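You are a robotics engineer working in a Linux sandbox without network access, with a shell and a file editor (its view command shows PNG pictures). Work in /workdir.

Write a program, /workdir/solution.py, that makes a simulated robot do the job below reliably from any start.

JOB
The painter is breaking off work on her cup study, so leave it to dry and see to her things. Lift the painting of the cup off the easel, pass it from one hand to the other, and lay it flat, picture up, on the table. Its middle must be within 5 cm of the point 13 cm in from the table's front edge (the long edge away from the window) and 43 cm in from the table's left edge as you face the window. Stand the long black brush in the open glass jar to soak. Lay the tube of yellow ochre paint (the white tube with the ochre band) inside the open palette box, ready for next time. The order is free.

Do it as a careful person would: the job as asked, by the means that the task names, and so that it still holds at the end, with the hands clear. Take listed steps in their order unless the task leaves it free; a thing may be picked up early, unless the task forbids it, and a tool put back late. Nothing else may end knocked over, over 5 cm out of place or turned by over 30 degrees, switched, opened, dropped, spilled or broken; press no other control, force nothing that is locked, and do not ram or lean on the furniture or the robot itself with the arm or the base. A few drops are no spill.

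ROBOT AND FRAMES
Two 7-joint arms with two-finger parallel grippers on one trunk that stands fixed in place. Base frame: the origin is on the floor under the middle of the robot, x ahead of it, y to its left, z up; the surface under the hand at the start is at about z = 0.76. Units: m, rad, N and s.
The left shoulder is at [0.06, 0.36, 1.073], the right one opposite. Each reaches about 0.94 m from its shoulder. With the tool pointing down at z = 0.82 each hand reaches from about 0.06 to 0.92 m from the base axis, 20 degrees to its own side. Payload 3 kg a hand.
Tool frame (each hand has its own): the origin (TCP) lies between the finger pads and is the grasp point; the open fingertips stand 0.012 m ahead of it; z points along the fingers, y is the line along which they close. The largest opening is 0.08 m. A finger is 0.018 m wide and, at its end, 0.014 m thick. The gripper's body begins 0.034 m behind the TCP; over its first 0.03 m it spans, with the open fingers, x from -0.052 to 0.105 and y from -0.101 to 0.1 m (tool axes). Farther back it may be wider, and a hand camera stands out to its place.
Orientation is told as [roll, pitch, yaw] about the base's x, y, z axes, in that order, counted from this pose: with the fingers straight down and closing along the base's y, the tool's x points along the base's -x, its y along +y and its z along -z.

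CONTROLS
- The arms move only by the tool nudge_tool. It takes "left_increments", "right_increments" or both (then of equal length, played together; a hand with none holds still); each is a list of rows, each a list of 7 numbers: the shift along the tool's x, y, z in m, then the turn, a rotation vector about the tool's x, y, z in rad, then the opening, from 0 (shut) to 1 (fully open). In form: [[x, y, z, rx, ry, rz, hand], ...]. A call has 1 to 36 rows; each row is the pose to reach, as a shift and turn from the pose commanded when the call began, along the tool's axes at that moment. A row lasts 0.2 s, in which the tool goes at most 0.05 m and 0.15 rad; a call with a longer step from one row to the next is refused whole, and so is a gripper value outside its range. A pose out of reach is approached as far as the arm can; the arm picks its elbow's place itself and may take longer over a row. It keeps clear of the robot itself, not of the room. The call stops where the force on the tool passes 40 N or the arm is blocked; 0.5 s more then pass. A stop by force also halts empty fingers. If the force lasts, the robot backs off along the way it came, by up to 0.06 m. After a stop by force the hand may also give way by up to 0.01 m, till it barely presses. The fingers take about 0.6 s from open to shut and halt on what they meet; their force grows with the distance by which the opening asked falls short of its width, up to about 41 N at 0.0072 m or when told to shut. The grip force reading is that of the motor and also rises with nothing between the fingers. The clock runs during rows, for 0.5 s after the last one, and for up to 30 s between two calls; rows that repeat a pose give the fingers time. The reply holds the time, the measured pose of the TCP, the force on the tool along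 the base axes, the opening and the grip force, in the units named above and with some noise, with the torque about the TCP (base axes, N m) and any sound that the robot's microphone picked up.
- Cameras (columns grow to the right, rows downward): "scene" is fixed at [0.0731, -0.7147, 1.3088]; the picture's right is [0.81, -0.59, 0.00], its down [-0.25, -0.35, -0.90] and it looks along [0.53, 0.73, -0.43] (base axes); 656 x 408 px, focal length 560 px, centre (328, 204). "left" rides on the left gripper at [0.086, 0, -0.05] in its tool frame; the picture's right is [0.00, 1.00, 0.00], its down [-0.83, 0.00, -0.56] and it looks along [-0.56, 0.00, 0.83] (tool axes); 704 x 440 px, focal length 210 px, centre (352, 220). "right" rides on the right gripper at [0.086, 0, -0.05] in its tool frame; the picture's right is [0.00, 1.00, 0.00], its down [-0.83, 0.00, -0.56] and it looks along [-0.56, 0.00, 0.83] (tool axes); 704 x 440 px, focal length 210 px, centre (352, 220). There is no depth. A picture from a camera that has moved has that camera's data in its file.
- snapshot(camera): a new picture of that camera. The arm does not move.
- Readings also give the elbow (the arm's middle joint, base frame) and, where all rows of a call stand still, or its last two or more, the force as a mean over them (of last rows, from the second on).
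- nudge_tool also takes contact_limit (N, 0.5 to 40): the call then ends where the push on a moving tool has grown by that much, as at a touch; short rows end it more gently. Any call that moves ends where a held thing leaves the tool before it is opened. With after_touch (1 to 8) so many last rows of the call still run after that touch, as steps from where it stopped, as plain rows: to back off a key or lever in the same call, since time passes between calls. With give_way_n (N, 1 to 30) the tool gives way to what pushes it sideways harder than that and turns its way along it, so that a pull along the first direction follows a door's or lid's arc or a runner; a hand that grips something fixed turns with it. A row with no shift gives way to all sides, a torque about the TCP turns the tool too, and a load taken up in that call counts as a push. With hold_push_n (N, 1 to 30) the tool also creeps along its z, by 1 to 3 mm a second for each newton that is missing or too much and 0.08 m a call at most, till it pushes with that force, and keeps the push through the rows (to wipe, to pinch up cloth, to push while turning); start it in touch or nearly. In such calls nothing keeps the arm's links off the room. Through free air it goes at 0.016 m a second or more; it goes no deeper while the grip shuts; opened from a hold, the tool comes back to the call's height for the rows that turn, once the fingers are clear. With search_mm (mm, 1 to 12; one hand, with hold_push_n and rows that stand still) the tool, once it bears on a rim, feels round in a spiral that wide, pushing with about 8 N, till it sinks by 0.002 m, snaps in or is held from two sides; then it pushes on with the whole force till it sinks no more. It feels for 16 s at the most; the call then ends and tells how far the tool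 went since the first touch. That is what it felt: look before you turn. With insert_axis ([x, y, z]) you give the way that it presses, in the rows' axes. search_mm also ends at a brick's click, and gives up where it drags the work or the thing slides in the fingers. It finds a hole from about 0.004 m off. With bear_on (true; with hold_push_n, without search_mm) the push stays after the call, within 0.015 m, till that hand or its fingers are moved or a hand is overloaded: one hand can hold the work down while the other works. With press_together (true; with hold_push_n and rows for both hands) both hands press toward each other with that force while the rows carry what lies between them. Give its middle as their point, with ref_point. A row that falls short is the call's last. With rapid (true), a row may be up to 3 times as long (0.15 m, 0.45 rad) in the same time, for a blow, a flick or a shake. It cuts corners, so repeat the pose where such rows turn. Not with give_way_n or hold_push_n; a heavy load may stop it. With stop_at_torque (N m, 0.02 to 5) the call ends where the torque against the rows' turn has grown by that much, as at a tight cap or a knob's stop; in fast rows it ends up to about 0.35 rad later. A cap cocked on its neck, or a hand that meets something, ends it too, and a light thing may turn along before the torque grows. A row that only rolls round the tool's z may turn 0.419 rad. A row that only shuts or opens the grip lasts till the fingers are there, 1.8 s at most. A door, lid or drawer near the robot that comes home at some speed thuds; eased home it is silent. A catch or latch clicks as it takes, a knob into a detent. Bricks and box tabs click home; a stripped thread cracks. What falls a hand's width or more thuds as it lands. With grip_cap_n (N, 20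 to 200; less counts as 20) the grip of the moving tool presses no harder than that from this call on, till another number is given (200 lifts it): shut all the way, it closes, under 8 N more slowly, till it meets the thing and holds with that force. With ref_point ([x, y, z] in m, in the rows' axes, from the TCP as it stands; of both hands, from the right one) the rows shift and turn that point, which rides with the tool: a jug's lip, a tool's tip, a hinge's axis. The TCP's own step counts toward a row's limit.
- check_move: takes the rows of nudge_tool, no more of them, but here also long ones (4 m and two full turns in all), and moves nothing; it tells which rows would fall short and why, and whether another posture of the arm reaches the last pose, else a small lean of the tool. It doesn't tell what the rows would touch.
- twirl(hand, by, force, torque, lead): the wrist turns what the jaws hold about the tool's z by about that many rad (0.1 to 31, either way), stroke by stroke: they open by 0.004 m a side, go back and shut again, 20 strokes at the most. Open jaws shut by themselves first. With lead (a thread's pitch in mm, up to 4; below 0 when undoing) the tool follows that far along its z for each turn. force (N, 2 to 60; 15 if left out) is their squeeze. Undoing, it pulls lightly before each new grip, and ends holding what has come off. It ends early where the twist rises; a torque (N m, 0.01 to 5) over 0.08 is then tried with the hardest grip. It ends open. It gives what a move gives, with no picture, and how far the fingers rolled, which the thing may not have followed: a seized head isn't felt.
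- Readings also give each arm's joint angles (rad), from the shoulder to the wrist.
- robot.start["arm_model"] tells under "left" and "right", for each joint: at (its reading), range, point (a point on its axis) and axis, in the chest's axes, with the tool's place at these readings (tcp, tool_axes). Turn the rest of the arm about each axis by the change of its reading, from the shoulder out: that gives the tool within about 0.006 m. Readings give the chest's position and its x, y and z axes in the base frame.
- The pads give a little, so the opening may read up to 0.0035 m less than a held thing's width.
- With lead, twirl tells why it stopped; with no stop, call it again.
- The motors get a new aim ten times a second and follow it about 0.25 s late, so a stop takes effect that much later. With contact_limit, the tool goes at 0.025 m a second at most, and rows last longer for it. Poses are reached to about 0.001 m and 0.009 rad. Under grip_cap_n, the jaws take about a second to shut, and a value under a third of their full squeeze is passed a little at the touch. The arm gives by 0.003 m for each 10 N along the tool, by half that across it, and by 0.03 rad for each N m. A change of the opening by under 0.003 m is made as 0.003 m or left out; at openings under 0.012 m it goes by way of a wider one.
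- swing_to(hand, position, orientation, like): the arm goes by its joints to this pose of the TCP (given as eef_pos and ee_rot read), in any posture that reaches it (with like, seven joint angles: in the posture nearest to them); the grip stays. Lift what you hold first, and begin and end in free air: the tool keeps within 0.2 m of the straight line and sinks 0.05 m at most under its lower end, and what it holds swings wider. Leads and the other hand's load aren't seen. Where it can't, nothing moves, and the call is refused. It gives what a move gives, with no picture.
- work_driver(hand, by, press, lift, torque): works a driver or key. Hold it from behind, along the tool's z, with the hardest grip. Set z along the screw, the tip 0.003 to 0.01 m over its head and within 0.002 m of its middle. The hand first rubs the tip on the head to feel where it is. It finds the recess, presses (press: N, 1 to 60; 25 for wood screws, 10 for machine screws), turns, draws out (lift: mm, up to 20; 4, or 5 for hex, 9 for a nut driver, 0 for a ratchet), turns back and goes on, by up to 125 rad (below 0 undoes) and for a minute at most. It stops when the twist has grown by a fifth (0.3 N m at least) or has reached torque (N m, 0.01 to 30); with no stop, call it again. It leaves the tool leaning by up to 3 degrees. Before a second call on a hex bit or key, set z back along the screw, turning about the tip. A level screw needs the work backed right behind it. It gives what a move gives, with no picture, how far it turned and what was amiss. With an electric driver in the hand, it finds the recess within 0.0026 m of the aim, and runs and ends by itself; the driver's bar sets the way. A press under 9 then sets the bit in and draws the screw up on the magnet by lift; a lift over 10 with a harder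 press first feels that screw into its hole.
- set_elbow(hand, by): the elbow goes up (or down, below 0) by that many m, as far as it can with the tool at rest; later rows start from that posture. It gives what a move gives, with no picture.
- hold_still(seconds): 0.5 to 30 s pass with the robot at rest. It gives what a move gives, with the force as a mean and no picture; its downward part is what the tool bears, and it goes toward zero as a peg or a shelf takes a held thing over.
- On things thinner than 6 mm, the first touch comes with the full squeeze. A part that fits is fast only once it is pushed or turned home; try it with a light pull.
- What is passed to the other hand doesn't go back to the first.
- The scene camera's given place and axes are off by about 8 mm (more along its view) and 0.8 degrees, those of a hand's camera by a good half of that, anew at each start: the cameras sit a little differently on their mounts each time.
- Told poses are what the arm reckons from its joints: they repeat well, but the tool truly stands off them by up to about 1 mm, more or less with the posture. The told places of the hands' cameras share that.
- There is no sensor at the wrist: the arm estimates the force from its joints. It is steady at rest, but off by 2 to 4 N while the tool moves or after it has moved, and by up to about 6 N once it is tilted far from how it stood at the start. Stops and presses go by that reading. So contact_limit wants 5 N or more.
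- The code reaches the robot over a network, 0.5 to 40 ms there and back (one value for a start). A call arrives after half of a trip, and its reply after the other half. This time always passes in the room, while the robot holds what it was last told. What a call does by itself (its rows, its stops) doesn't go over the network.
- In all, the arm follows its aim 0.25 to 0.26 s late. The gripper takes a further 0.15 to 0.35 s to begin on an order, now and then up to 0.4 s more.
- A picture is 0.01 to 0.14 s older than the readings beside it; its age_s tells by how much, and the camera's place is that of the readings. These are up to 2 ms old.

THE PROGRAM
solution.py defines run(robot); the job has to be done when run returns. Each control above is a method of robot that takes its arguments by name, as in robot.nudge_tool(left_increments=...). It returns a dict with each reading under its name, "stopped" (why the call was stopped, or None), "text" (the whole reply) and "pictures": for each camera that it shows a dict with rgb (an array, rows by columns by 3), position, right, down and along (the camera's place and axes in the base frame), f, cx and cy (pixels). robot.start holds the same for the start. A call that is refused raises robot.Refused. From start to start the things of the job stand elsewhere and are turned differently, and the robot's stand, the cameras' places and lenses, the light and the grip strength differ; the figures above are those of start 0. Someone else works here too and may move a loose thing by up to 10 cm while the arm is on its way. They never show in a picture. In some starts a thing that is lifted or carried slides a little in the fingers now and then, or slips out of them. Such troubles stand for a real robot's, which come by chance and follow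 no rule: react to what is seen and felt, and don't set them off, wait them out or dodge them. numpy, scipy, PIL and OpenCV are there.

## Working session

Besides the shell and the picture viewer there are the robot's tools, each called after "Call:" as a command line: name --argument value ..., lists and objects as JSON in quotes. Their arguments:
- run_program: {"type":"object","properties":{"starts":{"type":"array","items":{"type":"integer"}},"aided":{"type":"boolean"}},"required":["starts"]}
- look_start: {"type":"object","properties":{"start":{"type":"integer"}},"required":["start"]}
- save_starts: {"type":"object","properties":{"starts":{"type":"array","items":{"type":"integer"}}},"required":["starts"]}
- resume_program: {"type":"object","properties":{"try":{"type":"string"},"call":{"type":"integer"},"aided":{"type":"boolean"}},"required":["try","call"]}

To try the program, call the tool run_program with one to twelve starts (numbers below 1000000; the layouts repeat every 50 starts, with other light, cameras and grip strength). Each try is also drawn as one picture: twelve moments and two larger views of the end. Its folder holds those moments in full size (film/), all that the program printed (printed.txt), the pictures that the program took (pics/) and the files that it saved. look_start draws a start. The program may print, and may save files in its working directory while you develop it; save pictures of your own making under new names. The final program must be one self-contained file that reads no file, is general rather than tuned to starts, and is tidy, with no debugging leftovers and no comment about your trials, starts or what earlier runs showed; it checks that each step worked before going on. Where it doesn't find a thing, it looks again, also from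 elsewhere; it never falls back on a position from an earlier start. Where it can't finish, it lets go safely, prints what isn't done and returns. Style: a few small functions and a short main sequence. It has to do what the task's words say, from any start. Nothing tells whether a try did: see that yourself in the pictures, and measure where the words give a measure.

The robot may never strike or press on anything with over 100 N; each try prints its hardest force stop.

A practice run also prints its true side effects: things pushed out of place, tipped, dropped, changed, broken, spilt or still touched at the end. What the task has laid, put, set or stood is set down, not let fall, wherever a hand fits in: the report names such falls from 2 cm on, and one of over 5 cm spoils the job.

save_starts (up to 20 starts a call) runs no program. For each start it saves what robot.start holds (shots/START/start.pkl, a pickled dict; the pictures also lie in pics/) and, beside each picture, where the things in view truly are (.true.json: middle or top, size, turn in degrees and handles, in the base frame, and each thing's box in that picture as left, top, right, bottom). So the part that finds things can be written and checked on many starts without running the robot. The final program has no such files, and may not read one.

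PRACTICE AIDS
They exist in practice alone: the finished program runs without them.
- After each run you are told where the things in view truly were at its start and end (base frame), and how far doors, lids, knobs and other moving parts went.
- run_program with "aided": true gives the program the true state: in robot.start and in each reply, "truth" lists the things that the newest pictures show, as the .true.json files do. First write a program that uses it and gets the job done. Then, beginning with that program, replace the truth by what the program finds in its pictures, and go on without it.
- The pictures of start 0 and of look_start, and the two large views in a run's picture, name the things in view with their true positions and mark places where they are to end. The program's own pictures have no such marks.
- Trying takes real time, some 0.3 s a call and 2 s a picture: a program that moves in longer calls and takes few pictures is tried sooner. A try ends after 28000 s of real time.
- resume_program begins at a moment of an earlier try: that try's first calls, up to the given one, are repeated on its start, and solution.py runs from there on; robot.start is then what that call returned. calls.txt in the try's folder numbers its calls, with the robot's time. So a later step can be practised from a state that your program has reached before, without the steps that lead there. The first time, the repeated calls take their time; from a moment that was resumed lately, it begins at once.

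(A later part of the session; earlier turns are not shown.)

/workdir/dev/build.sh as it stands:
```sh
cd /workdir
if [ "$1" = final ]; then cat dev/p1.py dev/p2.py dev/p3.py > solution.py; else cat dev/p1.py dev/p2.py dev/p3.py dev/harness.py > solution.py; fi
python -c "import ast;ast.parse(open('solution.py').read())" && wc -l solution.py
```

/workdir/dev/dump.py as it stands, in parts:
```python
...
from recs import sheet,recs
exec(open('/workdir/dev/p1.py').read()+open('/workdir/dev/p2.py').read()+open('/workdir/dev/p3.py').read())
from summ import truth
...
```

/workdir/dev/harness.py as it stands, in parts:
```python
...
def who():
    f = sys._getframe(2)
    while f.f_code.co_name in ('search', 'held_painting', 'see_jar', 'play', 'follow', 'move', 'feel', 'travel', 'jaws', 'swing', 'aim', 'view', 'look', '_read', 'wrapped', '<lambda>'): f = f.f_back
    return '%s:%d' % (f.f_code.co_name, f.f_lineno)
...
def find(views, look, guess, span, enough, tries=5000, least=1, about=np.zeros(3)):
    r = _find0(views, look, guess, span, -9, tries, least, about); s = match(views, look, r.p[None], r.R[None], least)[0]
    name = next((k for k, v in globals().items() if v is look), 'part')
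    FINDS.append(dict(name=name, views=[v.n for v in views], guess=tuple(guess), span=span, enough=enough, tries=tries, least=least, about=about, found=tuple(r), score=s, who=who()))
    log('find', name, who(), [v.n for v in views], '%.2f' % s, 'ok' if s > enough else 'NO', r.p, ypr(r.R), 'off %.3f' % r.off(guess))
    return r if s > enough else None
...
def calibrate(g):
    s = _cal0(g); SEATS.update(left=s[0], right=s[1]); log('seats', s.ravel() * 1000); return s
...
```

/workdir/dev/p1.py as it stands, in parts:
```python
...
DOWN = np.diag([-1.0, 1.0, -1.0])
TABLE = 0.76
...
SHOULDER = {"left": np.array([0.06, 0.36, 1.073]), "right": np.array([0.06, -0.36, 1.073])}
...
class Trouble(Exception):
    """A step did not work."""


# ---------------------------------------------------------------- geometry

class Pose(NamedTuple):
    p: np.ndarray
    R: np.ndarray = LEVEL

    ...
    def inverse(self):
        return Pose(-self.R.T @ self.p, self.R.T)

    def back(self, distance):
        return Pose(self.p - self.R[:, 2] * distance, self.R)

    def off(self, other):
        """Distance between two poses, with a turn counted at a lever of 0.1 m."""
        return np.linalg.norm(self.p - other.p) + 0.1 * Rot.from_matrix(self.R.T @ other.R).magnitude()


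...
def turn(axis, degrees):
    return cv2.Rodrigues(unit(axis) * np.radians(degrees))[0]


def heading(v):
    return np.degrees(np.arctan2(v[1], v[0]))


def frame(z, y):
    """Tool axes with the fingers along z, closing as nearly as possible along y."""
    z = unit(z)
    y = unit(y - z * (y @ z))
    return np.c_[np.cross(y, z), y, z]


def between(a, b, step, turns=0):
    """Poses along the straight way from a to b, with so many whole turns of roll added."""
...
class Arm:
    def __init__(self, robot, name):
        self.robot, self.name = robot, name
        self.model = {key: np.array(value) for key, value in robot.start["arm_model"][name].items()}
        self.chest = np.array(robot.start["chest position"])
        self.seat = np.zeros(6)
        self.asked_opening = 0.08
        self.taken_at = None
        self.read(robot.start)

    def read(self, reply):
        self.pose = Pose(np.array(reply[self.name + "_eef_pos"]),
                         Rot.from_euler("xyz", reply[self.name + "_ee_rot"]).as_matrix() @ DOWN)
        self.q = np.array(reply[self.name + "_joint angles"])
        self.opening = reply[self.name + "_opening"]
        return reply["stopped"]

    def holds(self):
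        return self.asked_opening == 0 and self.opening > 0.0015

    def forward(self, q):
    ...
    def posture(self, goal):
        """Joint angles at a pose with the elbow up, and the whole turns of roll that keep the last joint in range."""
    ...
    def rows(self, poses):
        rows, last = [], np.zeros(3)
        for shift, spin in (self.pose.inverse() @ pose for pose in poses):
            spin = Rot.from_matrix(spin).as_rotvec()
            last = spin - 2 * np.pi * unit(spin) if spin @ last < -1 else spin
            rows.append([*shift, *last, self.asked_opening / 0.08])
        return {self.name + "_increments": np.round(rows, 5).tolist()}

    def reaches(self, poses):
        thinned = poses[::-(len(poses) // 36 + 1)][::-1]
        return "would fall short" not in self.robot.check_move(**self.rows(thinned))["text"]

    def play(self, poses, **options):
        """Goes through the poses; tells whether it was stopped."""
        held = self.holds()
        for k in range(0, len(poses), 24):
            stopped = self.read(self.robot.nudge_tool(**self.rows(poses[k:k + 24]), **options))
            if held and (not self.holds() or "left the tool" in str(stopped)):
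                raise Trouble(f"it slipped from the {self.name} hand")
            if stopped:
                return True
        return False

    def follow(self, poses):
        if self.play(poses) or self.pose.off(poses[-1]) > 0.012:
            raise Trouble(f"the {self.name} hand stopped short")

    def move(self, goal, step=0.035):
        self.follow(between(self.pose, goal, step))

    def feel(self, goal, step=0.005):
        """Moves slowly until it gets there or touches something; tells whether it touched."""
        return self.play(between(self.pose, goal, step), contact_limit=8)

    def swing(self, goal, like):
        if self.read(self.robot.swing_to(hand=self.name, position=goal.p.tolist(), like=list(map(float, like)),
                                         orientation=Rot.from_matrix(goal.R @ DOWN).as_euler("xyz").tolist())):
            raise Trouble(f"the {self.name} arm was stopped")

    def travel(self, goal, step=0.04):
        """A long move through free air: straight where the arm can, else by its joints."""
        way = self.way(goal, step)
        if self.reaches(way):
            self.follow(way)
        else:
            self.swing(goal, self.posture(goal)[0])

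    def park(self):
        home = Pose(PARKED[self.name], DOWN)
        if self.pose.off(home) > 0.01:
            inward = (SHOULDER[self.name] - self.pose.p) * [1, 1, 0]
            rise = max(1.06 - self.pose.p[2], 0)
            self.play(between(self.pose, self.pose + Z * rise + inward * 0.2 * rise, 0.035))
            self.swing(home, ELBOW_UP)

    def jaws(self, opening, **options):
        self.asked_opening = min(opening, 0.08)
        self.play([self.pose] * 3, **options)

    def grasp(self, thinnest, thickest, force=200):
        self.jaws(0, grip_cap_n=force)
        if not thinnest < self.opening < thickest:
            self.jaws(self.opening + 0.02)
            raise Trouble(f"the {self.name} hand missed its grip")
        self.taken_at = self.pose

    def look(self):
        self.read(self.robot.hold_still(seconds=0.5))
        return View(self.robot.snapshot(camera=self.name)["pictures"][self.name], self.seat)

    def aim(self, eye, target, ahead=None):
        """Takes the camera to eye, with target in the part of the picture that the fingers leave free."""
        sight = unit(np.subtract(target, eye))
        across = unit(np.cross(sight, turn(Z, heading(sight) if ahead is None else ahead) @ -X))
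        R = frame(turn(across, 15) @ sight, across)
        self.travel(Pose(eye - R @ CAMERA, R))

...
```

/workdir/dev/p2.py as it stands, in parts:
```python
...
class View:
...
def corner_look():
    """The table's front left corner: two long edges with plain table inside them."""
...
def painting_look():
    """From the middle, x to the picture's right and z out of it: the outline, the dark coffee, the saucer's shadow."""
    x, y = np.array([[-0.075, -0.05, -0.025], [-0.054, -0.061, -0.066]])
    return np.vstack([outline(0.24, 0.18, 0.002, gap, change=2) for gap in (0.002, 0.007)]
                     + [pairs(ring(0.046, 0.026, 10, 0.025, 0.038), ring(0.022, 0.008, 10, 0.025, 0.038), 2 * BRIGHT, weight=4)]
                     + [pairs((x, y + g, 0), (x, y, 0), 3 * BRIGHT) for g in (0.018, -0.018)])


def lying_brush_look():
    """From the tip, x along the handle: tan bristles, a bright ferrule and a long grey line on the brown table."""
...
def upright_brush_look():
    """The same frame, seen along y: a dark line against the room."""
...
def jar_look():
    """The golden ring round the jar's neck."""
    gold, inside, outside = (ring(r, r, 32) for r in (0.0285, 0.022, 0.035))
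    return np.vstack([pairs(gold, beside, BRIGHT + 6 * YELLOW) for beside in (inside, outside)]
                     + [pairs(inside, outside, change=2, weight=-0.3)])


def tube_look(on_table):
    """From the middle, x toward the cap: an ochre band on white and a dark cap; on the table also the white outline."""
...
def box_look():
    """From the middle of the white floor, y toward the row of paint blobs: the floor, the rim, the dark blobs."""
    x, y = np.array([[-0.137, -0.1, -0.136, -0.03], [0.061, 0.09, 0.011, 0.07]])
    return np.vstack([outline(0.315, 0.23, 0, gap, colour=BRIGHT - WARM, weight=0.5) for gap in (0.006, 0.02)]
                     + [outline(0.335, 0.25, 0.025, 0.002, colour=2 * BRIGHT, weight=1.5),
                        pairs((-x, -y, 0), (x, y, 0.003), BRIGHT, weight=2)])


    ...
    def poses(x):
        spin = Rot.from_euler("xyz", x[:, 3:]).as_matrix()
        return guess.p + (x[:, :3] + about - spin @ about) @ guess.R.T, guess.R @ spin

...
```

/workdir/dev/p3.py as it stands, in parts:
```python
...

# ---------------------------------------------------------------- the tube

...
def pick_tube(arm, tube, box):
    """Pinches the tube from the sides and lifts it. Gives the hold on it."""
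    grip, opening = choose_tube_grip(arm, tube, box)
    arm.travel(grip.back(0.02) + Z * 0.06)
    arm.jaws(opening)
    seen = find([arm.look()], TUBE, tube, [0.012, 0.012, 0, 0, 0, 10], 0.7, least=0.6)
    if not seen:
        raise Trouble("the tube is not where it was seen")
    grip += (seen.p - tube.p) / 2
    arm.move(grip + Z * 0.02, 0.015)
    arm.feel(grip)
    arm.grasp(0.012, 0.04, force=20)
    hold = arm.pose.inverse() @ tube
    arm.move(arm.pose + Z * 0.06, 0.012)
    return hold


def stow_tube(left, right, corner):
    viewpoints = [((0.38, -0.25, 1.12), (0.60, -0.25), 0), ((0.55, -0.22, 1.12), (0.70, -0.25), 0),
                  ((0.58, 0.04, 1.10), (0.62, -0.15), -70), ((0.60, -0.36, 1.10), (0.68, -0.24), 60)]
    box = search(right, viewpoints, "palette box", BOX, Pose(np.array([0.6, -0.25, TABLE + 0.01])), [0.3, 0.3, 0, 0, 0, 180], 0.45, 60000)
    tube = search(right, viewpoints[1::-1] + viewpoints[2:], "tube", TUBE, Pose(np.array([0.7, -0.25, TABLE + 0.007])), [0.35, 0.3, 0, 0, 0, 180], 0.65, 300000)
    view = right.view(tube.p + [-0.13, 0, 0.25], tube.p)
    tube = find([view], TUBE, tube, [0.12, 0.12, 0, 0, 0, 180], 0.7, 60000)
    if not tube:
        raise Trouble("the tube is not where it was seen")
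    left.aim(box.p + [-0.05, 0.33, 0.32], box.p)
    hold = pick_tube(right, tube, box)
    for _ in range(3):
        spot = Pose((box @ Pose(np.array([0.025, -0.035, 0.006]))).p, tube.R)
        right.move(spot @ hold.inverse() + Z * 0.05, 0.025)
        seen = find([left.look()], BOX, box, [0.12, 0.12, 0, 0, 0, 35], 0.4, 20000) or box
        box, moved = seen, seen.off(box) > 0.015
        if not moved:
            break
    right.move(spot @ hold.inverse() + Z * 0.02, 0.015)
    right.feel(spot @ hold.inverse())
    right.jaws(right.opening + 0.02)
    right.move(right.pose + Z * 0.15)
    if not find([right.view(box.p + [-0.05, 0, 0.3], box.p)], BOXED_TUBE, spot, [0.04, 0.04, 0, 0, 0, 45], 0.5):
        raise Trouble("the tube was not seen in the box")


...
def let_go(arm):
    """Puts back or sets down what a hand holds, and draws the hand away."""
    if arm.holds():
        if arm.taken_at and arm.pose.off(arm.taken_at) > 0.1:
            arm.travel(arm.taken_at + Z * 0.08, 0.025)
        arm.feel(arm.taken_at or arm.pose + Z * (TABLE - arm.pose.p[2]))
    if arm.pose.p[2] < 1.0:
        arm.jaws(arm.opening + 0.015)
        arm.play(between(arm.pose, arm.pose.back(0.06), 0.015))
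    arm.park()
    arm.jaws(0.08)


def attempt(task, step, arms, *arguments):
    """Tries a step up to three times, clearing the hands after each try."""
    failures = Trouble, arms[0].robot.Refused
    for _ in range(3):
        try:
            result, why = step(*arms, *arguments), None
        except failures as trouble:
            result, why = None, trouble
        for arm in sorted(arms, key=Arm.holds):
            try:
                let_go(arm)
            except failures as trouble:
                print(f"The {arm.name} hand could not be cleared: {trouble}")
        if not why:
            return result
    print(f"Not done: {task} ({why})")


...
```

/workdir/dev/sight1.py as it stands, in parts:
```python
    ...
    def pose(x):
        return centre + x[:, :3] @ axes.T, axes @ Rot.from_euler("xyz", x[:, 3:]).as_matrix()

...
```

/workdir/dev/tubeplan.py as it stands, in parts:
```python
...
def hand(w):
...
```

```bash
cd /workdir && python - <<'E'
import re
def sub(f,a,b,n=1):
    s=open(f).read(); assert s.count(a)>=1,(f,a); 
    if n: assert s.count(a)==n,(f,a,s.count(a))
    open(f,'w').write(s.replace(a,b))
p1,p3='dev/p1.py','dev/p3.py'
sub(p1,'''    """A step did not work."""
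''','''    """A step did not work."""


def need(result, trouble):
    if not result:
        raise Trouble(trouble)
    return result
''')
sub(p1,'''        self.taken_at = None
        self.read(robot.start)''','''        self.holding, self.taken_at = False, None
        self.read(robot.start)''')
sub(p1,'''        self.opening = reply[self.name + "_opening"]
        return reply["stopped"]

    def holds(self):
        return self.asked_opening == 0 and self.opening > 0.0015
''','''        self.opening = reply[self.name + "_opening"]
        if self.holding and (self.opening < 0.0015 or "left the tool" in str(reply["stopped"])):
            self.holding = False
            raise Trouble(f"it slipped from the {self.name} hand")
        return reply["stopped"]
''')
sub(p1,'''        held = self.holds()
        for k in range(0, len(poses), 24):
            stopped = self.read(self.robot.nudge_tool(**self.rows(poses[k:k + 24]), **options))
            if held and (not self.holds() or "left the tool" in str(stopped)):
                raise Trouble(f"it slipped from the {self.name} hand")
            if stopped:
                return True
        return False
''','''        return any(self.read(self.robot.nudge_tool(**self.rows(poses[k:k + 24]), **options))
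                   for k in range(0, len(poses), 24))
''')
sub(p1,'''        if self.reaches(way):
            self.follow(way)
        else:
            self.swing(goal, self.posture(goal)[0])
''','''        if self.reaches(way):
            return self.follow(way)
        self.rise(1.0)
        self.swing(goal + Z * max(1.0 - goal.p[2], 0), self.posture(goal)[0])
        self.move(goal, step)

    def rise(self, height):
        inward = (SHOULDER[self.name] - self.pose.p) * [1, 1, 0]
        if self.pose.p[2] < height:
            self.play(between(self.pose, self.pose + (Z + 0.2 * inward) * (height - self.pose.p[2]), 0.035))
''')
sub(p1,'''            inward = (SHOULDER[self.name] - self.pose.p) * [1, 1, 0]
            rise = max(1.06 - self.pose.p[2], 0)
            self.play(between(self.pose, self.pose + Z * rise + inward * 0.2 * rise, 0.035))
''','''            self.rise(1.06)
''')
sub(p1,'''        self.asked_opening = min(opening, 0.08)
''','''        self.asked_opening, self.holding = min(opening, 0.08), False
''')
sub(p1,'''        self.taken_at = self.pose
''','''        self.holding, self.taken_at = True, self.pose
''')
E
cat > /tmp/p3_head.py <<'E'


CORNER, PAINTING, JAR, BOX = corner_look(), painting_look(), jar_look(), box_look()
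LYING_BRUSH, UPRIGHT_BRUSH, TUBE, BOXED_TUBE = lying_brush_look(), upright_brush_look(), tube_look(True), tube_look(False)


def search(arm, viewpoints, *what, **options):
    """Looks from one place after another until the last two pictures show the thing; None if none do."""
    views = []
    for eye, target, ahead in viewpoints:
        views.append(arm.view(eye, (*target, TABLE), ahead))
        found = len(views) > 1 and find(views[-2:], *what, **options)
        if found:
            return found


def survey(left, right):
    """Calibrates the hand cameras on what lies on the table, and finds the table's front left corner."""
    middle = [((0.58, 0.04, 1.10), (0.58, -0.12), -70), ((0.38, -0.12, 1.10), (0.56, -0.14), 0),
              ((0.50, -0.20, 1.08), (0.55, -0.12), 50)]
    tours = {left: [((0.30, 0.45, 1.18), (0.40, 0.45), 0), ((0.58, 0.50, 1.18), (0.58, 0.40), -90), *middle],
             right: [((0.27, -0.25, 1.12), (0.36, -0.25), 0), *middle, ((0.62, -0.36, 1.10), (0.66, -0.24), 110)]}
    groups = []
    for arm, tour in tours.items():
        groups.append([arm.view(eye, (*target, TABLE), ahead) for eye, target, ahead in tour])
        arm.park()
    left.seat, right.seat = calibrate(groups)
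    corner = CORNER, Pose(np.array([0.3, 0.7, TABLE])), [0.2, 0.25, 0, 0, 0, 10], 0.15, 20000
    again = [((0.25, 0.60, 1.20), (0.28, 0.60), 0), ((0.45, 0.50, 1.20), (0.40, 0.50), -90),
             ((0.30, 0.30, 1.20), (0.30, 0.40), 60)]
    return need(find(groups[0][:2] + groups[1][:2], *corner) or search(left, again, *corner), "the table was not found")


# ---------------------------------------------------------------- the painting

LEFT_EDGE = Pose(np.array([-0.098, 0.055, 0]), frame(X, Z))
RIGHT_EDGE = Pose(np.array([0.098, 0, 0]), frame(-X, Z))
HANDOVER = Pose(np.array([0.46, 0.08, 0.97]), turn(Z, -68))


def lift_painting(left, right):
    """The left hand takes the painting off the easel by its edge while the right one watches."""
    viewpoints = [((0.45, -0.15, 1.14), (0.85, 0.1), 25), ((0.45, 0.10, 1.14), (0.88, 0.12), 0),
                  ((0.38, -0.05, 1.20), (0.75, 0.1), 10), ((0.55, -0.05, 1.18), (0.85, 0.15), 30)]
    standing = Pose(np.array([0.78, 0.12, 0.86]), turn(Z, -85) @ turn(X, 55))
    painting = need(search(right, viewpoints, PAINTING, standing, [0.2, 0.12, 0.17, 15, 20, 20], 0.7, 200000),
                    "the painting was not found on the easel")
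    near = [0.02, 0.02, 0.02, 8, 8, 8]
    view = right.view(painting.p + painting.R @ [0.03, 0, 0.22] + Z * 0.1, painting.p)
    painting = need(find([view], PAINTING, painting, near, 0.7), "the painting is not where it was seen")
    left.travel((painting @ LEFT_EDGE).back(0.06) + Z * 0.13)
    left.jaws(0.044)
    left.move((painting @ LEFT_EDGE).back(0.06))
    painting = need(find([right.look()], PAINTING, painting, near, 0.7), "the painting is not where it was seen")
    grip = painting @ LEFT_EDGE + painting.R[:, 2] * 0.001
    left.move(grip.back(0.03), 0.015)
    need(not left.feel(grip), "the left hand met something at the easel")
    left.grasp(0.002, 0.007)
    left.move(left.pose + painting.R @ [0, 0.025, 0.01], 0.008)
    left.move(left.pose + Z * 0.06 - X * 0.02, 0.02)


def held_painting(view, arm, edge):
    """The painting as it is seen in a hand, where it may have slid or turned between the pads."""
    return find([view], PAINTING, arm.pose @ edge.inverse(), [0.025, 0.03, 0, 0, 0, 35], 0.6, 20000, about=edge.p)


def pass_painting(left, right):
    """Holds the painting out flat and takes it over with the right hand."""
    right.travel(Pose(np.array([0.45, -0.25, 1.15]), DOWN))
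    left.travel(HANDOVER @ LEFT_EDGE, 0.025)
    views = (right.view(HANDOVER.p + HANDOVER.R @ [0.15, side, 0.25], HANDOVER.p) for side in (0, 0.06, -0.06))
    seen = filter(None, (held_painting(view, left, LEFT_EDGE) for view in views))
    grip = need(next(seen, None), "the painting was not seen in the left hand") @ RIGHT_EDGE
    right.travel(grip.back(0.09) + Z * 0.1)
    right.move(grip.back(0.06))
    right.move(grip, 0.015)
    right.grasp(0.002, 0.007)
    right.taken_at = None
    left.jaws(0.06)
    left.move(left.pose.back(0.07))
    left.move(Pose(left.pose.p + Z * 0.12 + Y * 0.05, turn(left.pose.R[:, 2], 40) @ left.pose.R))


def lay_painting(left, right, goal):
    """Stands the painting on its far edge, grips it anew at the very rim, lowers it and lets it slide off a finger."""
    def leaning(tilt, gap):
        return goal @ Pose(np.array([-0.12, 0, gap]), turn(Y, -tilt)) @ Pose(X * 0.121)

    def seen():
        return held_painting(left.look(), right, RIGHT_EDGE) or right.pose @ RIGHT_EDGE.inverse()

    left.aim(goal.p + [0.03, 0.30, 0.36], goal.p + Z * 0.05)
    right.travel(leaning(60, 0.04) @ RIGHT_EDGE, 0.025)
    grip = seen().inverse() @ right.pose
    right.move(leaning(60, 0.02) @ grip, 0.01)
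    right.feel(leaning(60, -0.003) @ grip)
    rim = Pose(np.array([0.117, 0, 0]), RIGHT_EDGE.R)
    painting = seen()
    right.jaws(0.012)
    right.move(painting @ rim, 0.005)
    right.grasp(0.002, 0.007)
    right.taken_at = None
    right.follow([leaning(tilt, 0.003) @ rim for tilt in np.linspace(60, 24, 13)])
    for opening in (0.03, 0.055, 0.08):
        right.jaws(opening)
    lower_finger = goal @ Pose(np.array([0.12, 0, 0.012]), turn(Y, -50) @ rim.R)
    right.play(between(right.pose, lower_finger @ Pose(np.array([0, 0.04, -0.012])), 0.006))
    right.move(right.pose + goal.R[:, 0] * 0.02, 0.005)
    right.move(right.pose + goal.R[:, 0] * 0.03 + Z * 0.15)


def dry_painting(left, right, corner):
    goal = corner @ Pose(np.array([0.13, -0.43, 0]), turn(Z, -90))
    lift_painting(left, right)
    pass_painting(left, right)
    lay_painting(left, right, goal)
    painting = find([left.look()], PAINTING, goal + Z * 0.002, [0.12, 0.12, 0, 0, 0, 45], 0.65, 30000)
    need(painting and np.linalg.norm(painting.p - goal.p) < 0.04, "the painting does not lie in its place")


# ---------------------------------------------------------------- the brush

BRUSH_MIDDLE, BRUSH_GRIP = X * 0.1525, 0.215
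BRUSH_HEIGHT, JAR_FLOOR, JAR_RING = 0.005, TABLE + 0.004, TABLE + 0.077


def find_brush(left, right, corner):
    """Looks for the brush along the front of the table, first on the right and then on the left."""
    on_right = [((0.25, -0.25, 1.14), (0.32, -0.25), 0), ((0.38, -0.12, 1.14), (0.42, -0.14), 0),
                ((0.45, -0.05, 1.12), (0.42, -0.2), -70), ((0.40, -0.40, 1.12), (0.40, -0.25), 80)]
    on_left = [((0.35, 0.15, 1.18), (0.45, 0.15), 0), ((0.40, 0.40, 1.18), (0.50, 0.40), 0),
               ((0.55, 0.45, 1.18), (0.55, 0.35), -70)]
    for arm, viewpoints, middle, span in ((right, on_right, (0.15, -0.92), (0.16, 0.33)), (left, on_left, (0.25, -0.42), (0.27, 0.35))):
        guess = corner @ Pose(np.r_[middle, BRUSH_HEIGHT] - BRUSH_MIDDLE)
        brush = search(arm, viewpoints, LYING_BRUSH, guess, [*span, 0, 0, 0, 180], 0.72, 300000, about=BRUSH_MIDDLE)
        arm.park()
        if brush:
            return brush
    raise Trouble("the brush was not found")


def choose_brush_grip(arms, brush):
    """The best grip that an arm reaches; a direct one is fit for standing the brush in the jar."""
    options = []
    for arm, along, side, tilt in itertools.product(arms, (BRUSH_GRIP, 0.15, 0.09, 0.045, 0.26), (1, -1), (0, 20, -20)):
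        grip = brush @ Pose(np.array([along, 0, 0.0075 + abs(tilt) * 1e-4]), frame(-Z, side * Y) @ turn(Y, tilt))
        direct = (arm.name, along, tilt) == ("left", BRUSH_GRIP, 0)
        slack = min(*arm.slack(grip), arm.posture(grip)[0][3] - 0.7)
        crowded = arm.name == "left" and np.linalg.norm((grip.back(0.15).p - SHOULDER["right"])[:2]) < 0.23
        if slack > (0.03 if direct else -0.12) and not crowded:
            options.append((2 * direct + min(slack, 0.4) - 2 * abs(along - 0.15) - abs(tilt) / 100, arm, grip, direct))
    for _, arm, grip, direct in sorted(options, key=lambda option: -option[0]):
        if arm.reaches(arm.way(grip + Z * 0.1) + between(grip + Z * 0.1, grip, 0.04)):
            return arm, grip, direct
    raise Trouble("no hand reaches the brush")


def pick_brush(arm, grip, brush):
    """Picks the brush off the table. Gives the hold on it."""
    hold = grip.inverse() @ brush
    arm.travel(grip + Z * 0.1)
    arm.jaws(0.035)
    brush = find([arm.look()], LYING_BRUSH, brush, [0.002, 0.015, 0, 0, 0, 4], 0.52, least=0.3, about=hold.inverse().p)
    grip = need(brush, "the brush is not where it was seen") @ hold.inverse()
    arm.move(grip + Z * 0.02)
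    arm.feel(grip)
    arm.grasp(0.002, 0.013)
    hold = arm.pose.inverse() @ brush
    arm.move(arm.pose + Z * 0.04, 0.01)
    return hold


def lay_brush_within_reach(arm, hold, corner):
    """Lays the brush along the front of the table, where the left hand can take it as it needs."""
    places = [corner @ Pose(np.array([0.09, -0.76, BRUSH_HEIGHT]), turn(Z, way)) @ Pose(-BRUSH_MIDDLE) @ hold.inverse()
              for way in (90, -90)]
    place = max(places, key=lambda pose: min(arm.slack(pose)))
    arm.travel(place + Z * 0.05, 0.025)
    arm.move(place + Z * 0.015, 0.015)
    arm.feel(place)
    arm.jaws(0.035)
    arm.park()


def stand_brush(left, right, hold, jar):
    """Lowers the brush into the jar, bristles first and leaning a little, while the right hand's camera watches."""
    ahead = turn(Z, heading(jar.p - SHOULDER["left"]) - 50) @ X
    across = np.cross(Z, ahead)

    def dipped(height, lean, aside=0):
        tip = np.r_[jar.p[:2], JAR_FLOOR + height] - ahead * aside
        return Pose(tip, turn(across, lean) @ np.c_[Z, across, -ahead])

    def see_jar(view):
        return need(find([view], JAR, jar, [0.13, 0.13, 0, 0, 0, 0], 0.33, 20000), "the jar is not where it was seen")

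    left.move(left.pose + Z * 0.2, 0.025)
    closing = turn(Z, -30) @ (dipped(0, 0) @ hold.inverse()).R[:, 1]
    left.travel(Pose(np.array([0.5, 0.5, 1.16]), frame(-Z, closing)), 0.03)
    jar = see_jar(right.view(jar.p - turn(Z, 100) @ ahead * 0.22 + Z * 0.227, jar.p + Z * 0.085))
    left.travel(dipped(0.165, 12) @ hold.inverse(), 0.025)
    for _ in range(4):
        view = right.look()
        jar = see_jar(view)
        brush = need(find([view], UPRIGHT_BRUSH, left.pose @ hold, [0.05, 0, 0.006, 0, 35, 0], 0.68, 20000, 0.6,
                          about=hold.inverse().p), "the brush was not seen in the hand")
        hold = left.pose.inverse() @ brush
        if np.linalg.norm(brush.p - dipped(0.125, 12).p) > 0.012:
            left.move(dipped(0.125, 12) @ hold.inverse(), 0.015)
            continue
        for stage in ((0.125, 12), (0.08, 12), (0.02, 18, 0.012), (-0.01, 18, 0.014)):
            if left.feel(dipped(*stage) @ hold.inverse(), 0.008):
                break
        if (left.pose @ hold).p[2] < JAR_FLOOR + 0.02 and see_jar(right.look()).off(jar) < 0.015:
            break
        left.move(dipped(0.14, 12) @ hold.inverse(), 0.01)
    else:
        raise Trouble("the brush did not go into the jar")
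    left.jaws(0.03)
    left.move(left.pose.back(0.05), 0.015)
    left.move(left.pose - ahead * 0.05 + Z * 0.12)
    above_rim = UPRIGHT_BRUSH[UPRIGHT_BRUSH[:, 0] > 0.105]
    need(find([right.look()], above_rim, dipped(0, 25, 0.025), [0, 0.01, 0.015, 0, 12, 25], 0.6, least=0.7),
         "the brush was not seen standing in the jar")


def soak_brush(left, right, corner):
    viewpoints = [((0.58, 0.50, 1.18), (0.60, 0.40), -90), ((0.50, 0.40, 1.16), (0.64, 0.40), 0),
                  ((0.62, 0.55, 1.15), (0.62, 0.52), -60), ((0.58, 0.25, 1.15), (0.62, 0.25), -20)]
    jar = need(search(left, viewpoints, JAR, Pose(np.array([0.62, 0.38, JAR_RING])), [0.3, 0.35, 0, 0, 0, 0], 0.33, 80000),
               "the jar was not found")
    left.park()
    for _ in range(3):
        brush = find_brush(left, right, corner)
        arm, grip, direct = choose_brush_grip((left, right), brush)
        hold = pick_brush(arm, grip, brush)
        if direct:
            return stand_brush(left, right, hold, jar)
        lay_brush_within_reach(arm, hold, corner)
    raise Trouble("the left hand does not reach the brush")


E
python - <<'E'
s=open('/workdir/dev/p3.py').read()
i=s.index('# ---------------------------------------------------------------- the tube')
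s=open('/tmp/p3_head.py').read()+s[i:]
def sub(a,b):
    global s
    assert s.count(a)==1,a
    s=s.replace(a,b)
sub('''    seen = find([arm.look()], TUBE, tube, [0.012, 0.012, 0, 0, 0, 10], 0.7, least=0.6)
    if not seen:
        raise Trouble("the tube is not where it was seen")
''','''    seen = need(find([arm.look()], TUBE, tube, [0.012, 0.012, 0, 0, 0, 10], 0.7, least=0.6), "the tube is not where it was seen")
''')
sub('''    box = search(right, viewpoints, "palette box", BOX, Pose(np.array([0.6, -0.25, TABLE + 0.01])), [0.3, 0.3, 0, 0, 0, 180], 0.45, 60000)
    tube = search(right, viewpoints[1::-1] + viewpoints[2:], "tube", TUBE, Pose(np.array([0.7, -0.25, TABLE + 0.007])), [0.35, 0.3, 0, 0, 0, 180], 0.65, 300000)
''','''    box = need(search(right, viewpoints, BOX, Pose(np.array([0.6, -0.25, TABLE + 0.01])), [0.3, 0.3, 0, 0, 0, 180], 0.45, 60000),
               "the palette box was not found")
    tube = need(search(right, viewpoints[1::-1] + viewpoints[2:], TUBE, Pose(np.array([0.7, -0.25, TABLE + 0.007])),
                       [0.35, 0.3, 0, 0, 0, 180], 0.65, 300000), "the tube was not found")
''')
sub('''    tube = find([view], TUBE, tube, [0.12, 0.12, 0, 0, 0, 180], 0.7, 60000)
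    if not tube:
        raise Trouble("the tube is not where it was seen")
''','''    tube = need(find([view], TUBE, tube, [0.12, 0.12, 0, 0, 0, 180], 0.7, 60000), "the tube is not where it was seen")
''')
sub('''    if not find([right.view(box.p + [-0.05, 0, 0.3], box.p)], BOXED_TUBE, spot, [0.04, 0.04, 0, 0, 0, 45], 0.5):
        raise Trouble("the tube was not seen in the box")
''','''    need(find([right.view(box.p + [-0.05, 0, 0.3], box.p)], BOXED_TUBE, spot, [0.04, 0.04, 0, 0, 0, 45], 0.5),
         "the tube was not seen in the box")
''')
sub('if arm.holds():','if arm.holding:')
sub('key=Arm.holds','key=lambda arm: arm.holding')
open('/workdir/dev/p3.py','w').write(s)
h=open('/workdir/dev/harness.py').read()
h=h.replace("'wrapped', '<lambda>')","'wrapped', '<lambda>', '<genexpr>', 'seen', 'rise')")
open('/workdir/dev/harness.py','w').write(h)
E
sh dev/build.sh
```

```text
839 solution.py
```

Call:
run_program --starts '[652,703,754,810,865,929]'

```text
start 652: the program ran to its end; ended at 357 s after 262 calls; force stops 0; side effects: none; picture: runs/020_start652/film.png
truly, at the start (base frame, m): cup painting middle [0.718, 0.072, 0.86], turned -74.0 degrees; table front edge top [0.33, -0.2, 0.76], turned -90.0 degrees; long black flat brush middle [0.249, -0.349, 0.764], turned 109.0 degrees; wash jar top [0.58, 0.28, 0.764], turned -90.0 degrees; tube of yellow ochre paint middle [0.8, -0.327, 0.767], turned -90.0 degrees; palette top [0.546, -0.318, 0.764], turned -92.0 degrees; varnish spray button middle [0.485, 0.585, 0.917], slid to -0.0 (shut 0.0, open 0.003); can of picture varnish middle [0.485, 0.585, 0.834], turned -90.0 degrees; palette box middle [0.546, -0.318, 0.777], turned -92.0 degrees; blob of brown paint middle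 [0.564, -0.183, 0.773], slid to -0.0 (shut 0.0, open 0.002); blob of crimson paint middle [0.619, -0.291, 0.772], slid to -0.0 (shut 0.0, open 0.002); blob of orange paint middle [0.629, -0.265, 0.776], slid to -0.0 (shut 0.0, open 0.002); blob of white paint middle [0.637, -0.299, 0.775], slid to -0.0 (shut 0.0, open 0.002); blob of yellow ochre paint middle [0.606, -0.382, 0.773], slid to -0.0 (shut 0.0, open 0.002); blob of blue paint middle [0.614, -0.185, 0.774], slid to -0.0 (shut 0.0, open 0.002); blob of violet paint middle [0.642, -0.222, 0.774], slid to -0.0 (shut 0.0, open 0.002)
truly, at the end (base frame, m): cup painting middle [0.331, 0.198, 0.762], turned -90.0 degrees; table front edge top [0.33, -0.2, 0.76], turned -90.0 degrees; long black flat brush middle [0.598, 0.24, 0.898], turned 115.0 degrees; wash jar top [0.58, 0.28, 0.764], turned -90.0 degrees; tube of yellow ochre paint middle [0.51, -0.34, 0.777], turned -90.0 degrees; palette top [0.546, -0.318, 0.764], turned -92.0 degrees; varnish spray button middle [0.485, 0.585, 0.917], slid to -0.0 (shut 0.0, open 0.003); can of picture varnish middle [0.485, 0.585, 0.834], turned -90.0 degrees; work lamp head middle [0.696, -0.653, 1.246], turned to -35.0 degrees (shut -35.0, open 0.0); brush wash jar middle [0.58, 0.28, 0.806], turned -90.0 degrees; eraser middle [0.485, 0.25, 0.766], turned -80.0 degrees; blank canvas panel middle [0.625, 0.44, 0.762], turned -88.0 degrees; cap of the yellow ochre paint tube middle [0.51, -0.391, 0.783], turned -90.0 degrees; steel oil dipper middle [0.635, -0.625, 0.773], turned -90.0 degrees; belly of the yellow ochre paint tube middle [0.51, -0.344, 0.782], turned to 0.0 degrees (shut 0.0, open 4.0); wide green brush middle [0.611, -0.544, 0.767], turned -3.0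 degrees
truly, parts that move: varnish spray button slides from 0 (shut) to 3 (open) mm: -0 at the start, -0 to -0 on the way, -0 at the end; blob of brown paint slides from 0 (shut) to 2 (open) mm: -0 at the start, -0 to -0 on the way, -0 at the end; blob of crimson paint slides from 0 (shut) to 2 (open) mm: -0 at the start, -0 to -0 on the way, -0 at the end; blob of orange paint slides from 0 (shut) to 2 (open) mm: -0 at the start, -0 to -0 on the way, -0 at the end; blob of white paint slides from 0 (shut) to 2 (open) mm: -0 at the start, -0 to -0 on the way, -0 at the end; blob of yellow ochre paint slides from 0 (shut) to 2 (open) mm: -0 at the start, -0 to -0 on the way, -0 at the end; blob of blue paint slides from 0 (shut) to 2 (open) mm: -0 at the start, -0 to -0 on the way, -0 at the end; blob of violet paint slides from 0 (shut) to 2 (open) mm: -0 at the start, -0 to -0 on the way, -0 at the end

start 703: the program ran to its end; ended at 311 s after 227 calls; force stops 0; side effects: none; picture: runs/020_start703/film.png
truly, at the start (base frame, m): cup painting middle [0.768, 0.173, 0.86], turned -74.0 degrees; table front edge top [0.38, -0.1, 0.76], turned -90.0 degrees; long black flat brush middle [0.366, -0.022, 0.764], turned -69.0 degrees; wash jar top [0.531, 0.465, 0.764], turned 165.0 degrees; tube of yellow ochre paint middle [0.85, -0.227, 0.767], turned -90.0 degrees; palette top [0.636, -0.144, 0.764], turned 179.0 degrees; blob of yellow paint middle [0.512, -0.211, 0.773], slid to -0.0 (shut 0.0, open 0.002); blob of yellow ochre paint middle [0.573, -0.205, 0.774], slid to -0.0 (shut 0.0, open 0.002); palette box middle [0.636, -0.144, 0.778], turned 179.0 degrees; eraser middle [0.535, 0.35, 0.766], turned -80.0 degrees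; remote number nine key middle [0.57, 0.016, 0.78], slid to -0.0 (shut 0.0, open 0.001); remote number six key middle [0.585, 0.016, 0.78], slid to -0.0 (shut 0.0, open 0.001); remote number zero key middle [0.555, 0.029, 0.78], slid to -0.0 (shut 0.0, open 0.001); remote number eight key middle [0.57, 0.029, 0.78], slid to -0.0 (shut 0.0, open 0.001); remote number three key middle [0.6, 0.016, 0.78], slid to -0.0 (shut 0.0, open 0.001); remote number five key middle [0.585, 0.029, 0.78], slid to -0.0 (shut 0.0, open 0.001)
truly, at the end (base frame, m): cup painting middle [0.382, 0.297, 0.762], turned -90.0 degrees; table front edge top [0.38, -0.1, 0.76], turned -90.0 degrees; long black flat brush middle [0.566, 0.438, 0.897], turned 144.0 degrees; wash jar top [0.531, 0.465, 0.764], turned 165.0 degrees; tube of yellow ochre paint middle [0.606, -0.108, 0.777], turned -88.0 degrees; palette top [0.636, -0.144, 0.764], turned 179.0 degrees; varnish spray button middle [0.535, 0.685, 0.917], slid to -0.0 (shut 0.0, open 0.003); brush wash jar middle [0.531, 0.465, 0.806], turned 165.0 degrees; eraser middle [0.535, 0.35, 0.766], turned -80.0 degrees; can of picture varnish middle [0.535, 0.685, 0.834], turned -90.0 degrees; work lamp head middle [0.746, -0.553, 1.246], turned to -35.0 degrees (shut -35.0, open 0.0); tube box lid middle [0.635, -0.75, 0.805], turned to -0.0 degrees (shut 0.0, open 105.0); blank canvas panel middle [0.675, 0.54, 0.762], turned -88.0 degrees
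truly, parts that move: blob of yellow paint slides from 0 (shut) to 2 (open) mm: -0 at the start, -0 to -0 on the way, -0 at the end; blob of yellow ochre paint slides from 0 (shut) to 2 (open) mm: -0 at the start, -0 to -0 on the way, -0 at the end; remote number nine key slides from 0 (shut) to 1 (open) mm: -0 at the start, -0 to -0 on the way, -0 at the end; remote number six key slides from 0 (shut) to 1 (open) mm: -0 at the start, -0 to -0 on the way, -0 at the end; remote number zero key slides from 0 (shut) to 1 (open) mm: -0 at the start, -0 to -0 on the way, -0 at the end; remote number eight key slides from 0 (shut) to 1 (open) mm: -0 at the start, -0 to -0 on the way, -0 at the end; remote number three key slides from 0 (shut) to 1 (open) mm: -0 at the start, -0 to -0 on the way, -0 at the end; remote number five key slides from 0 (shut) to 1 (open) mm: -0 at the start, -0 to -0 on the way, -0 at the end
The left hand could not be cleared: it found no way there; nothing moved

start 754: the program ran to its end; ended at 316 s after 225 calls; force stops 0; side effects: none; picture: runs/020_start754/film.png
truly, at the start (base frame, m): cup painting middle [0.718, 0.172, 0.86], turned -74.0 degrees; long black flat brush middle [0.319, -0.06, 0.764], turned -42.0 degrees; wash jar top [0.597, 0.373, 0.764], turned 96.0 degrees; tube of yellow ochre paint middle [0.8, -0.227, 0.767], turned -90.0 degrees; palette top [0.595, -0.163, 0.764], turned -91.0 degrees; brush wash jar middle [0.597, 0.373, 0.806], turned 96.0 degrees; table easel middle [0.724, 0.175, 0.842], turned -74.0 degrees; black paint rag middle [0.592, 0.157, 0.766], its own corners [[0.497, 0.284, 0.761], [0.53, 0.049, 0.762], [0.695, 0.045, 0.761], [0.655, 0.245, 0.77]], 71%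 lying open; eraser middle [0.485, 0.35, 0.766], turned -80.0 degrees; blob of yellow ochre paint middle [0.656, -0.225, 0.773], slid to -0.0 (shut 0.0, open 0.002); blob of yellow paint middle [0.663, -0.286, 0.773], slid to -0.0 (shut 0.0, open 0.002); palette box middle [0.595, -0.163, 0.777], turned -91.0 degrees; blob of crimson paint middle [0.667, -0.134, 0.772], slid to -0.0 (shut 0.0, open 0.002); blob of white paint middle [0.685, -0.142, 0.775], slid to -0.0 (shut 0.0, open 0.002); remote number one key middle [0.55, 0.042, 0.78], slid to -0.0 (shut 0.0, open 0.001); remote number four key middle [0.535, 0.042, 0.78], slid to -0.0 (shut 0.0, open 0.001)
truly, at the end (base frame, m): cup painting middle [0.333, 0.295, 0.762], turned -90.0 degrees; table front edge top [0.33, -0.1, 0.76], turned -90.0 degrees; long black flat brush middle [0.627, 0.341, 0.897], turned 134.0 degrees; wash jar top [0.597, 0.373, 0.764], turned 96.0 degrees; tube of yellow ochre paint middle [0.561, -0.187, 0.777], turned -90.0 degrees; palette top [0.595, -0.163, 0.764], turned -91.0 degrees; eraser middle [0.485, 0.35, 0.766], turned -80.0 degrees; brush wash jar middle [0.597, 0.373, 0.806], turned 96.0 degrees; work lamp head middle [0.696, -0.553, 1.246], turned to -35.0 degrees (shut -35.0, open 0.0); tube box lid middle [0.584, -0.75, 0.805], turned to -0.0 degrees (shut 0.0, open 105.0); blank canvas panel middle [0.625, 0.54, 0.762], turned -88.0 degrees; wooden tube box middle [0.585, -0.75, 0.78], turned -90.0 degrees; steel oil dipper middle [0.635, -0.525, 0.773], turned -90.0 degrees
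truly, parts that move: blob of yellow ochre paint slides from 0 (shut) to 2 (open) mm: -0 at the start, -0 to -0 on the way, -0 at the end; blob of yellow paint slides from 0 (shut) to 2 (open) mm: -0 at the start, -0 to -0 on the way, -0 at the end; blob of crimson paint slides from 0 (shut) to 2 (open) mm: -0 at the start, -0 to -0 on the way, -0 at the end; blob of white paint slides from 0 (shut) to 2 (open) mm: -0 at the start, -0 to -0 on the way, -0 at the end; remote number one key slides from 0 (shut) to 1 (open) mm: -0 at the start, -0 to -0 on the way, -0 at the end; remote number four key slides from 0 (shut) to 1 (open) mm: -0 at the start, -0 to -0 on the way, -0 at the end; blob of orange paint slides from 0 (shut) to 2 (open) mm: -0 at the start, -0 to -0 on the way, -0 at the end; blob of violet paint slides from 0 (shut) to 2 (open) mm: -0 at the start, -0 to -0 on the way, -0 at the end

start 810: the program ran to its end; ended at 319 s after 226 calls; force stops 0; side effects: none; picture: runs/020_start810/film.png
truly, at the start (base frame, m): cup painting middle [0.818, 0.122, 0.86], turned -74.0 degrees; table front edge top [0.43, -0.15, 0.76], turned -90.0 degrees; long black flat brush middle [0.415, -0.281, 0.764], turned 41.0 degrees; wash jar top [0.667, 0.323, 0.764], turned 12.0 degrees; tube of yellow ochre paint middle [0.9, -0.277, 0.767], turned -90.0 degrees; palette top [0.695, -0.213, 0.764], turned -91.0 degrees; palette box middle [0.695, -0.213, 0.777], turned -91.0 degrees; blob of yellow ochre paint middle [0.756, -0.275, 0.773], slid to -0.0 (shut 0.0, open 0.002); blob of yellow paint middle [0.763, -0.336, 0.773], slid to -0.0 (shut 0.0, open 0.002); brush wash jar middle [0.667, 0.323, 0.806], turned 12.0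 degrees; red round brush middle [0.723, -0.454, 0.763], turned -2.0 degrees; blob of crimson paint middle [0.767, -0.184, 0.772], slid to -0.0 (shut 0.0, open 0.002); eraser middle [0.585, 0.3, 0.766], turned -80.0 degrees; blob of white paint middle [0.785, -0.192, 0.775], slid to -0.0 (shut 0.0, open 0.002); blob of orange paint middle [0.776, -0.157, 0.776], slid to -0.0 (shut 0.0, open 0.002); wide green brush middle [0.711, -0.494, 0.767], turned -3.0 degrees
truly, at the end (base frame, m): cup painting middle [0.431, 0.247, 0.762], turned -90.0 degrees; table front edge top [0.43, -0.15, 0.76], turned -90.0 degrees; long black flat brush middle [0.697, 0.291, 0.898], turned 131.0 degrees; wash jar top [0.667, 0.323, 0.764], turned 12.0 degrees; tube of yellow ochre paint middle [0.681, -0.227, 0.777], turned -131.0 degrees; palette top [0.695, -0.213, 0.764], turned -91.0 degrees; varnish spray button middle [0.585, 0.635, 0.917], slid to -0.0 (shut 0.0, open 0.003); can of picture varnish middle [0.585, 0.635, 0.834], turned -90.0 degrees; eraser middle [0.585, 0.3, 0.766], turned -80.0 degrees; brush wash jar middle [0.667, 0.323, 0.806], turned 12.0 degrees
truly, parts that move: blob of yellow ochre paint slides from 0 (shut) to 2 (open) mm: -0 at the start, -0 to -0 on the way, -0 at the end; blob of yellow paint slides from 0 (shut) to 2 (open) mm: -0 at the start, -0 to -0 on the way, -0 at the end; blob of crimson paint slides from 0 (shut) to 2 (open) mm: -0 at the start, -0 to -0 on the way, -0 at the end; blob of white paint slides from 0 (shut) to 2 (open) mm: -0 at the start, -0 to -0 on the way, -0 at the end; blob of orange paint slides from 0 (shut) to 2 (open) mm: -0 at the start, -0 to -0 on the way, -0 at the end; varnish spray button slides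 from 0 (shut) to 3 (open) mm: -0 at the start, -0 to -0 on the way, -0 at the end; blob of brown paint slides from 0 (shut) to 2 (open) mm: -0 at the start, -0 to -0 on the way, -0 at the end; remote number zero key slides from 0 (shut) to 1 (open) mm: -0 at the start, -0 to -0 on the way, -0 at the end

start 865: the program ran to its end; ended at 359 s after 256 calls; force stops 0; side effects: none; picture: runs/020_start865/film.png
truly, at the start (base frame, m): cup painting middle [0.768, 0.072, 0.86], turned -74.0 degrees; table front edge top [0.38, -0.2, 0.76], turned -90.0 degrees; long black flat brush middle [0.316, -0.159, 0.764], turned -85.0 degrees; wash jar top [0.63, 0.28, 0.764], turned -90.0 degrees; tube of yellow ochre paint middle [0.85, -0.327, 0.767], turned -90.0 degrees; palette top [0.587, -0.34, 0.764], turned -175.0 degrees; table easel middle [0.774, 0.075, 0.842], turned -74.0 degrees; brush wash jar middle [0.63, 0.28, 0.806], turned -90.0 degrees; black paint rag middle [0.642, 0.057, 0.766], its own corners [[0.547, 0.184, 0.761], [0.58, -0.051, 0.762], [0.745, -0.055, 0.761], [0.705, 0.145, 0.77]], 71% lying open; palette box middle [0.587, -0.34, 0.777], turned -175.0 degrees; blob of yellow ochre paint middle [0.531, -0.408, 0.773], slid to -0.0 (shut 0.0, open 0.002); blob of yellow paint middle [0.471, -0.42, 0.773], slid to -0.0 (shut 0.0, open 0.002); blob of crimson paint middle [0.622, -0.41, 0.772], slid to -0.0 (shut 0.0, open 0.002); eraser middle [0.535, 0.25, 0.766], turned -80.0 degrees; blob of white paint middle [0.617, -0.428, 0.775], slid to -0.0 (shut 0.0, open 0.002); blob of orange paint middle [0.65, -0.416, 0.776], slid to -0.0 (shut 0.0, open 0.002)
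truly, at the end (base frame, m): cup painting middle [0.384, 0.197, 0.762], turned -90.0 degrees; table front edge top [0.38, -0.2, 0.76], turned -90.0 degrees; long black flat brush middle [0.647, 0.24, 0.898], turned 114.0 degrees; wash jar top [0.63, 0.28, 0.764], turned -90.0 degrees; tube of yellow ochre paint middle [0.559, -0.307, 0.777], turned -92.0 degrees; palette top [0.587, -0.34, 0.764], turned -175.0 degrees; can of picture varnish middle [0.535, 0.585, 0.834], turned -90.0 degrees; blob of yellow paint middle [0.471, -0.42, 0.773], slid to -0.0 (shut 0.0, open 0.002); brush wash jar middle [0.63, 0.28, 0.806], turned -90.0 degrees; eraser middle [0.535, 0.25, 0.766], turned -80.0 degrees; blob of yellow ochre paint middle [0.531, -0.408, 0.773], slid to -0.0 (shut 0.0, open 0.002); work lamp head middle [0.746, -0.653, 1.246], turned to -35.0 degrees (shut -35.0, open 0.0); blank canvas panel middle [0.675, 0.44, 0.762], turned -88.0 degrees; cap of the yellow ochre paint tube middle [0.557, -0.358, 0.783], turned -92.0 degrees; blob of white paint middle [0.617, -0.428, 0.775], slid to -0.0 (shut 0.0, open 0.002)
truly, parts that move: blob of yellow ochre paint slides from 0 (shut) to 2 (open) mm: -0 at the start, -0 to -0 on the way, -0 at the end; blob of yellow paint slides from 0 (shut) to 2 (open) mm: -0 at the start, -0 to -0 on the way, -0 at the end; blob of crimson paint slides from 0 (shut) to 2 (open) mm: -0 at the start, -0 to -0 on the way, -0 at the end; blob of white paint slides from 0 (shut) to 2 (open) mm: -0 at the start, -0 to -0 on the way, -0 at the end; blob of orange paint slides from 0 (shut) to 2 (open) mm: -0 at the start, -0 to -0 on the way, -0 at the end; blob of brown paint slides from 0 (shut) to 2 (open) mm: -0 at the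 start, -0 to -0 on the way, -0 at the end; blob of violet paint slides from 0 (shut) to 2 (open) mm: -0 at the start, -0 to -0 on the way, -0 at the end; blob of blue paint slides from 0 (shut) to 2 (open) mm: -0 at the start, -0 to -0 on the way, -0 at the end
T dry_painting the left hand missed its grip

start 929: the program ran to its end; ended at 314 s after 225 calls; force stops 0; side effects: none; picture: runs/020_start929/film.png
truly, at the start (base frame, m): cup painting middle [0.818, 0.122, 0.86], turned -74.0 degrees; table front edge top [0.43, -0.15, 0.76], turned -90.0 degrees; long black flat brush middle [0.395, -0.195, 0.764], turned -112.0 degrees; wash jar top [0.574, 0.39, 0.764], turned -171.0 degrees; tube of yellow ochre paint middle [0.9, -0.277, 0.767], turned -90.0 degrees; palette top [0.682, -0.23, 0.764], turned -6.0 degrees; blob of brown paint middle [0.548, -0.204, 0.773], slid to -0.0 (shut 0.0, open 0.002); blob of blue paint middle [0.553, -0.154, 0.774], slid to -0.0 (shut 0.0, open 0.002); blob of orange paint middle [0.634, -0.143, 0.776], slid to -0.0 (shut 0.0, open 0.002); blob of violet paint middle [0.593, -0.128, 0.774], slid to -0.0 (shut 0.0, open 0.002); blob of crimson paint middle [0.66, -0.155, 0.772], slid to -0.0 (shut 0.0, open 0.002); blob of white paint middle [0.669, -0.138, 0.775], slid to -0.0 (shut 0.0, open 0.002); palette box middle [0.682, -0.23, 0.778], turned -6.0 degrees; blob of yellow ochre paint middle [0.75, -0.174, 0.774], slid to -0.0 (shut 0.0, open 0.002); remote number nine key middle [0.62, -0.034, 0.78], slid to -0.0 (shut 0.0, open 0.001); remote number six key middle [0.635, -0.034, 0.78], slid to -0.0 (shut 0.0, open 0.001)
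truly, at the end (base frame, m): cup painting middle [0.433, 0.252, 0.762], turned -90.0 degrees; table front edge top [0.43, -0.15, 0.76], turned -90.0 degrees; long black flat brush middle [0.599, 0.354, 0.898], turned 127.0 degrees; wash jar top [0.574, 0.39, 0.764], turned -171.0 degrees; tube of yellow ochre paint middle [0.713, -0.264, 0.777], turned -114.0 degrees; palette top [0.682, -0.23, 0.764], turned -6.0 degrees; varnish spray button middle [0.585, 0.635, 0.917], slid to -0.0 (shut 0.0, open 0.003); brush wash jar middle [0.574, 0.39, 0.806], turned -171.0 degrees; can of picture varnish middle [0.585, 0.635, 0.834], turned -90.0 degrees; eraser middle [0.585, 0.3, 0.766], turned -80.0 degrees
truly, parts that move: blob of brown paint slides from 0 (shut) to 2 (open) mm: -0 at the start, -0 to -0 on the way, -0 at the end; blob of blue paint slides from 0 (shut) to 2 (open) mm: -0 at the start, -0 to -0 on the way, -0 at the end; blob of orange paint slides from 0 (shut) to 2 (open) mm: -0 at the start, -0 to -0 on the way, -0 at the end; blob of violet paint slides from 0 (shut) to 2 (open) mm: -0 at the start, -0 to -0 on the way, -0 at the end; blob of crimson paint slides from 0 (shut) to 2 (open) mm: -0 at the start, -0 to -0 on the way, -0 at the end; blob of white paint slides from 0 (shut) to 2 (open) mm: -0 at the start, -0 to -0 on the way, -0 at the end; blob of yellow ochre paint slides from 0 (shut) to 2 (open) mm: -0 at the start, -0 to -0 on the way, -0 at the end; remote number nine key slides from 0 (shut) to 1 (open) mm: -0 at the start, -0 to -0 on the way, -0 at the end
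```

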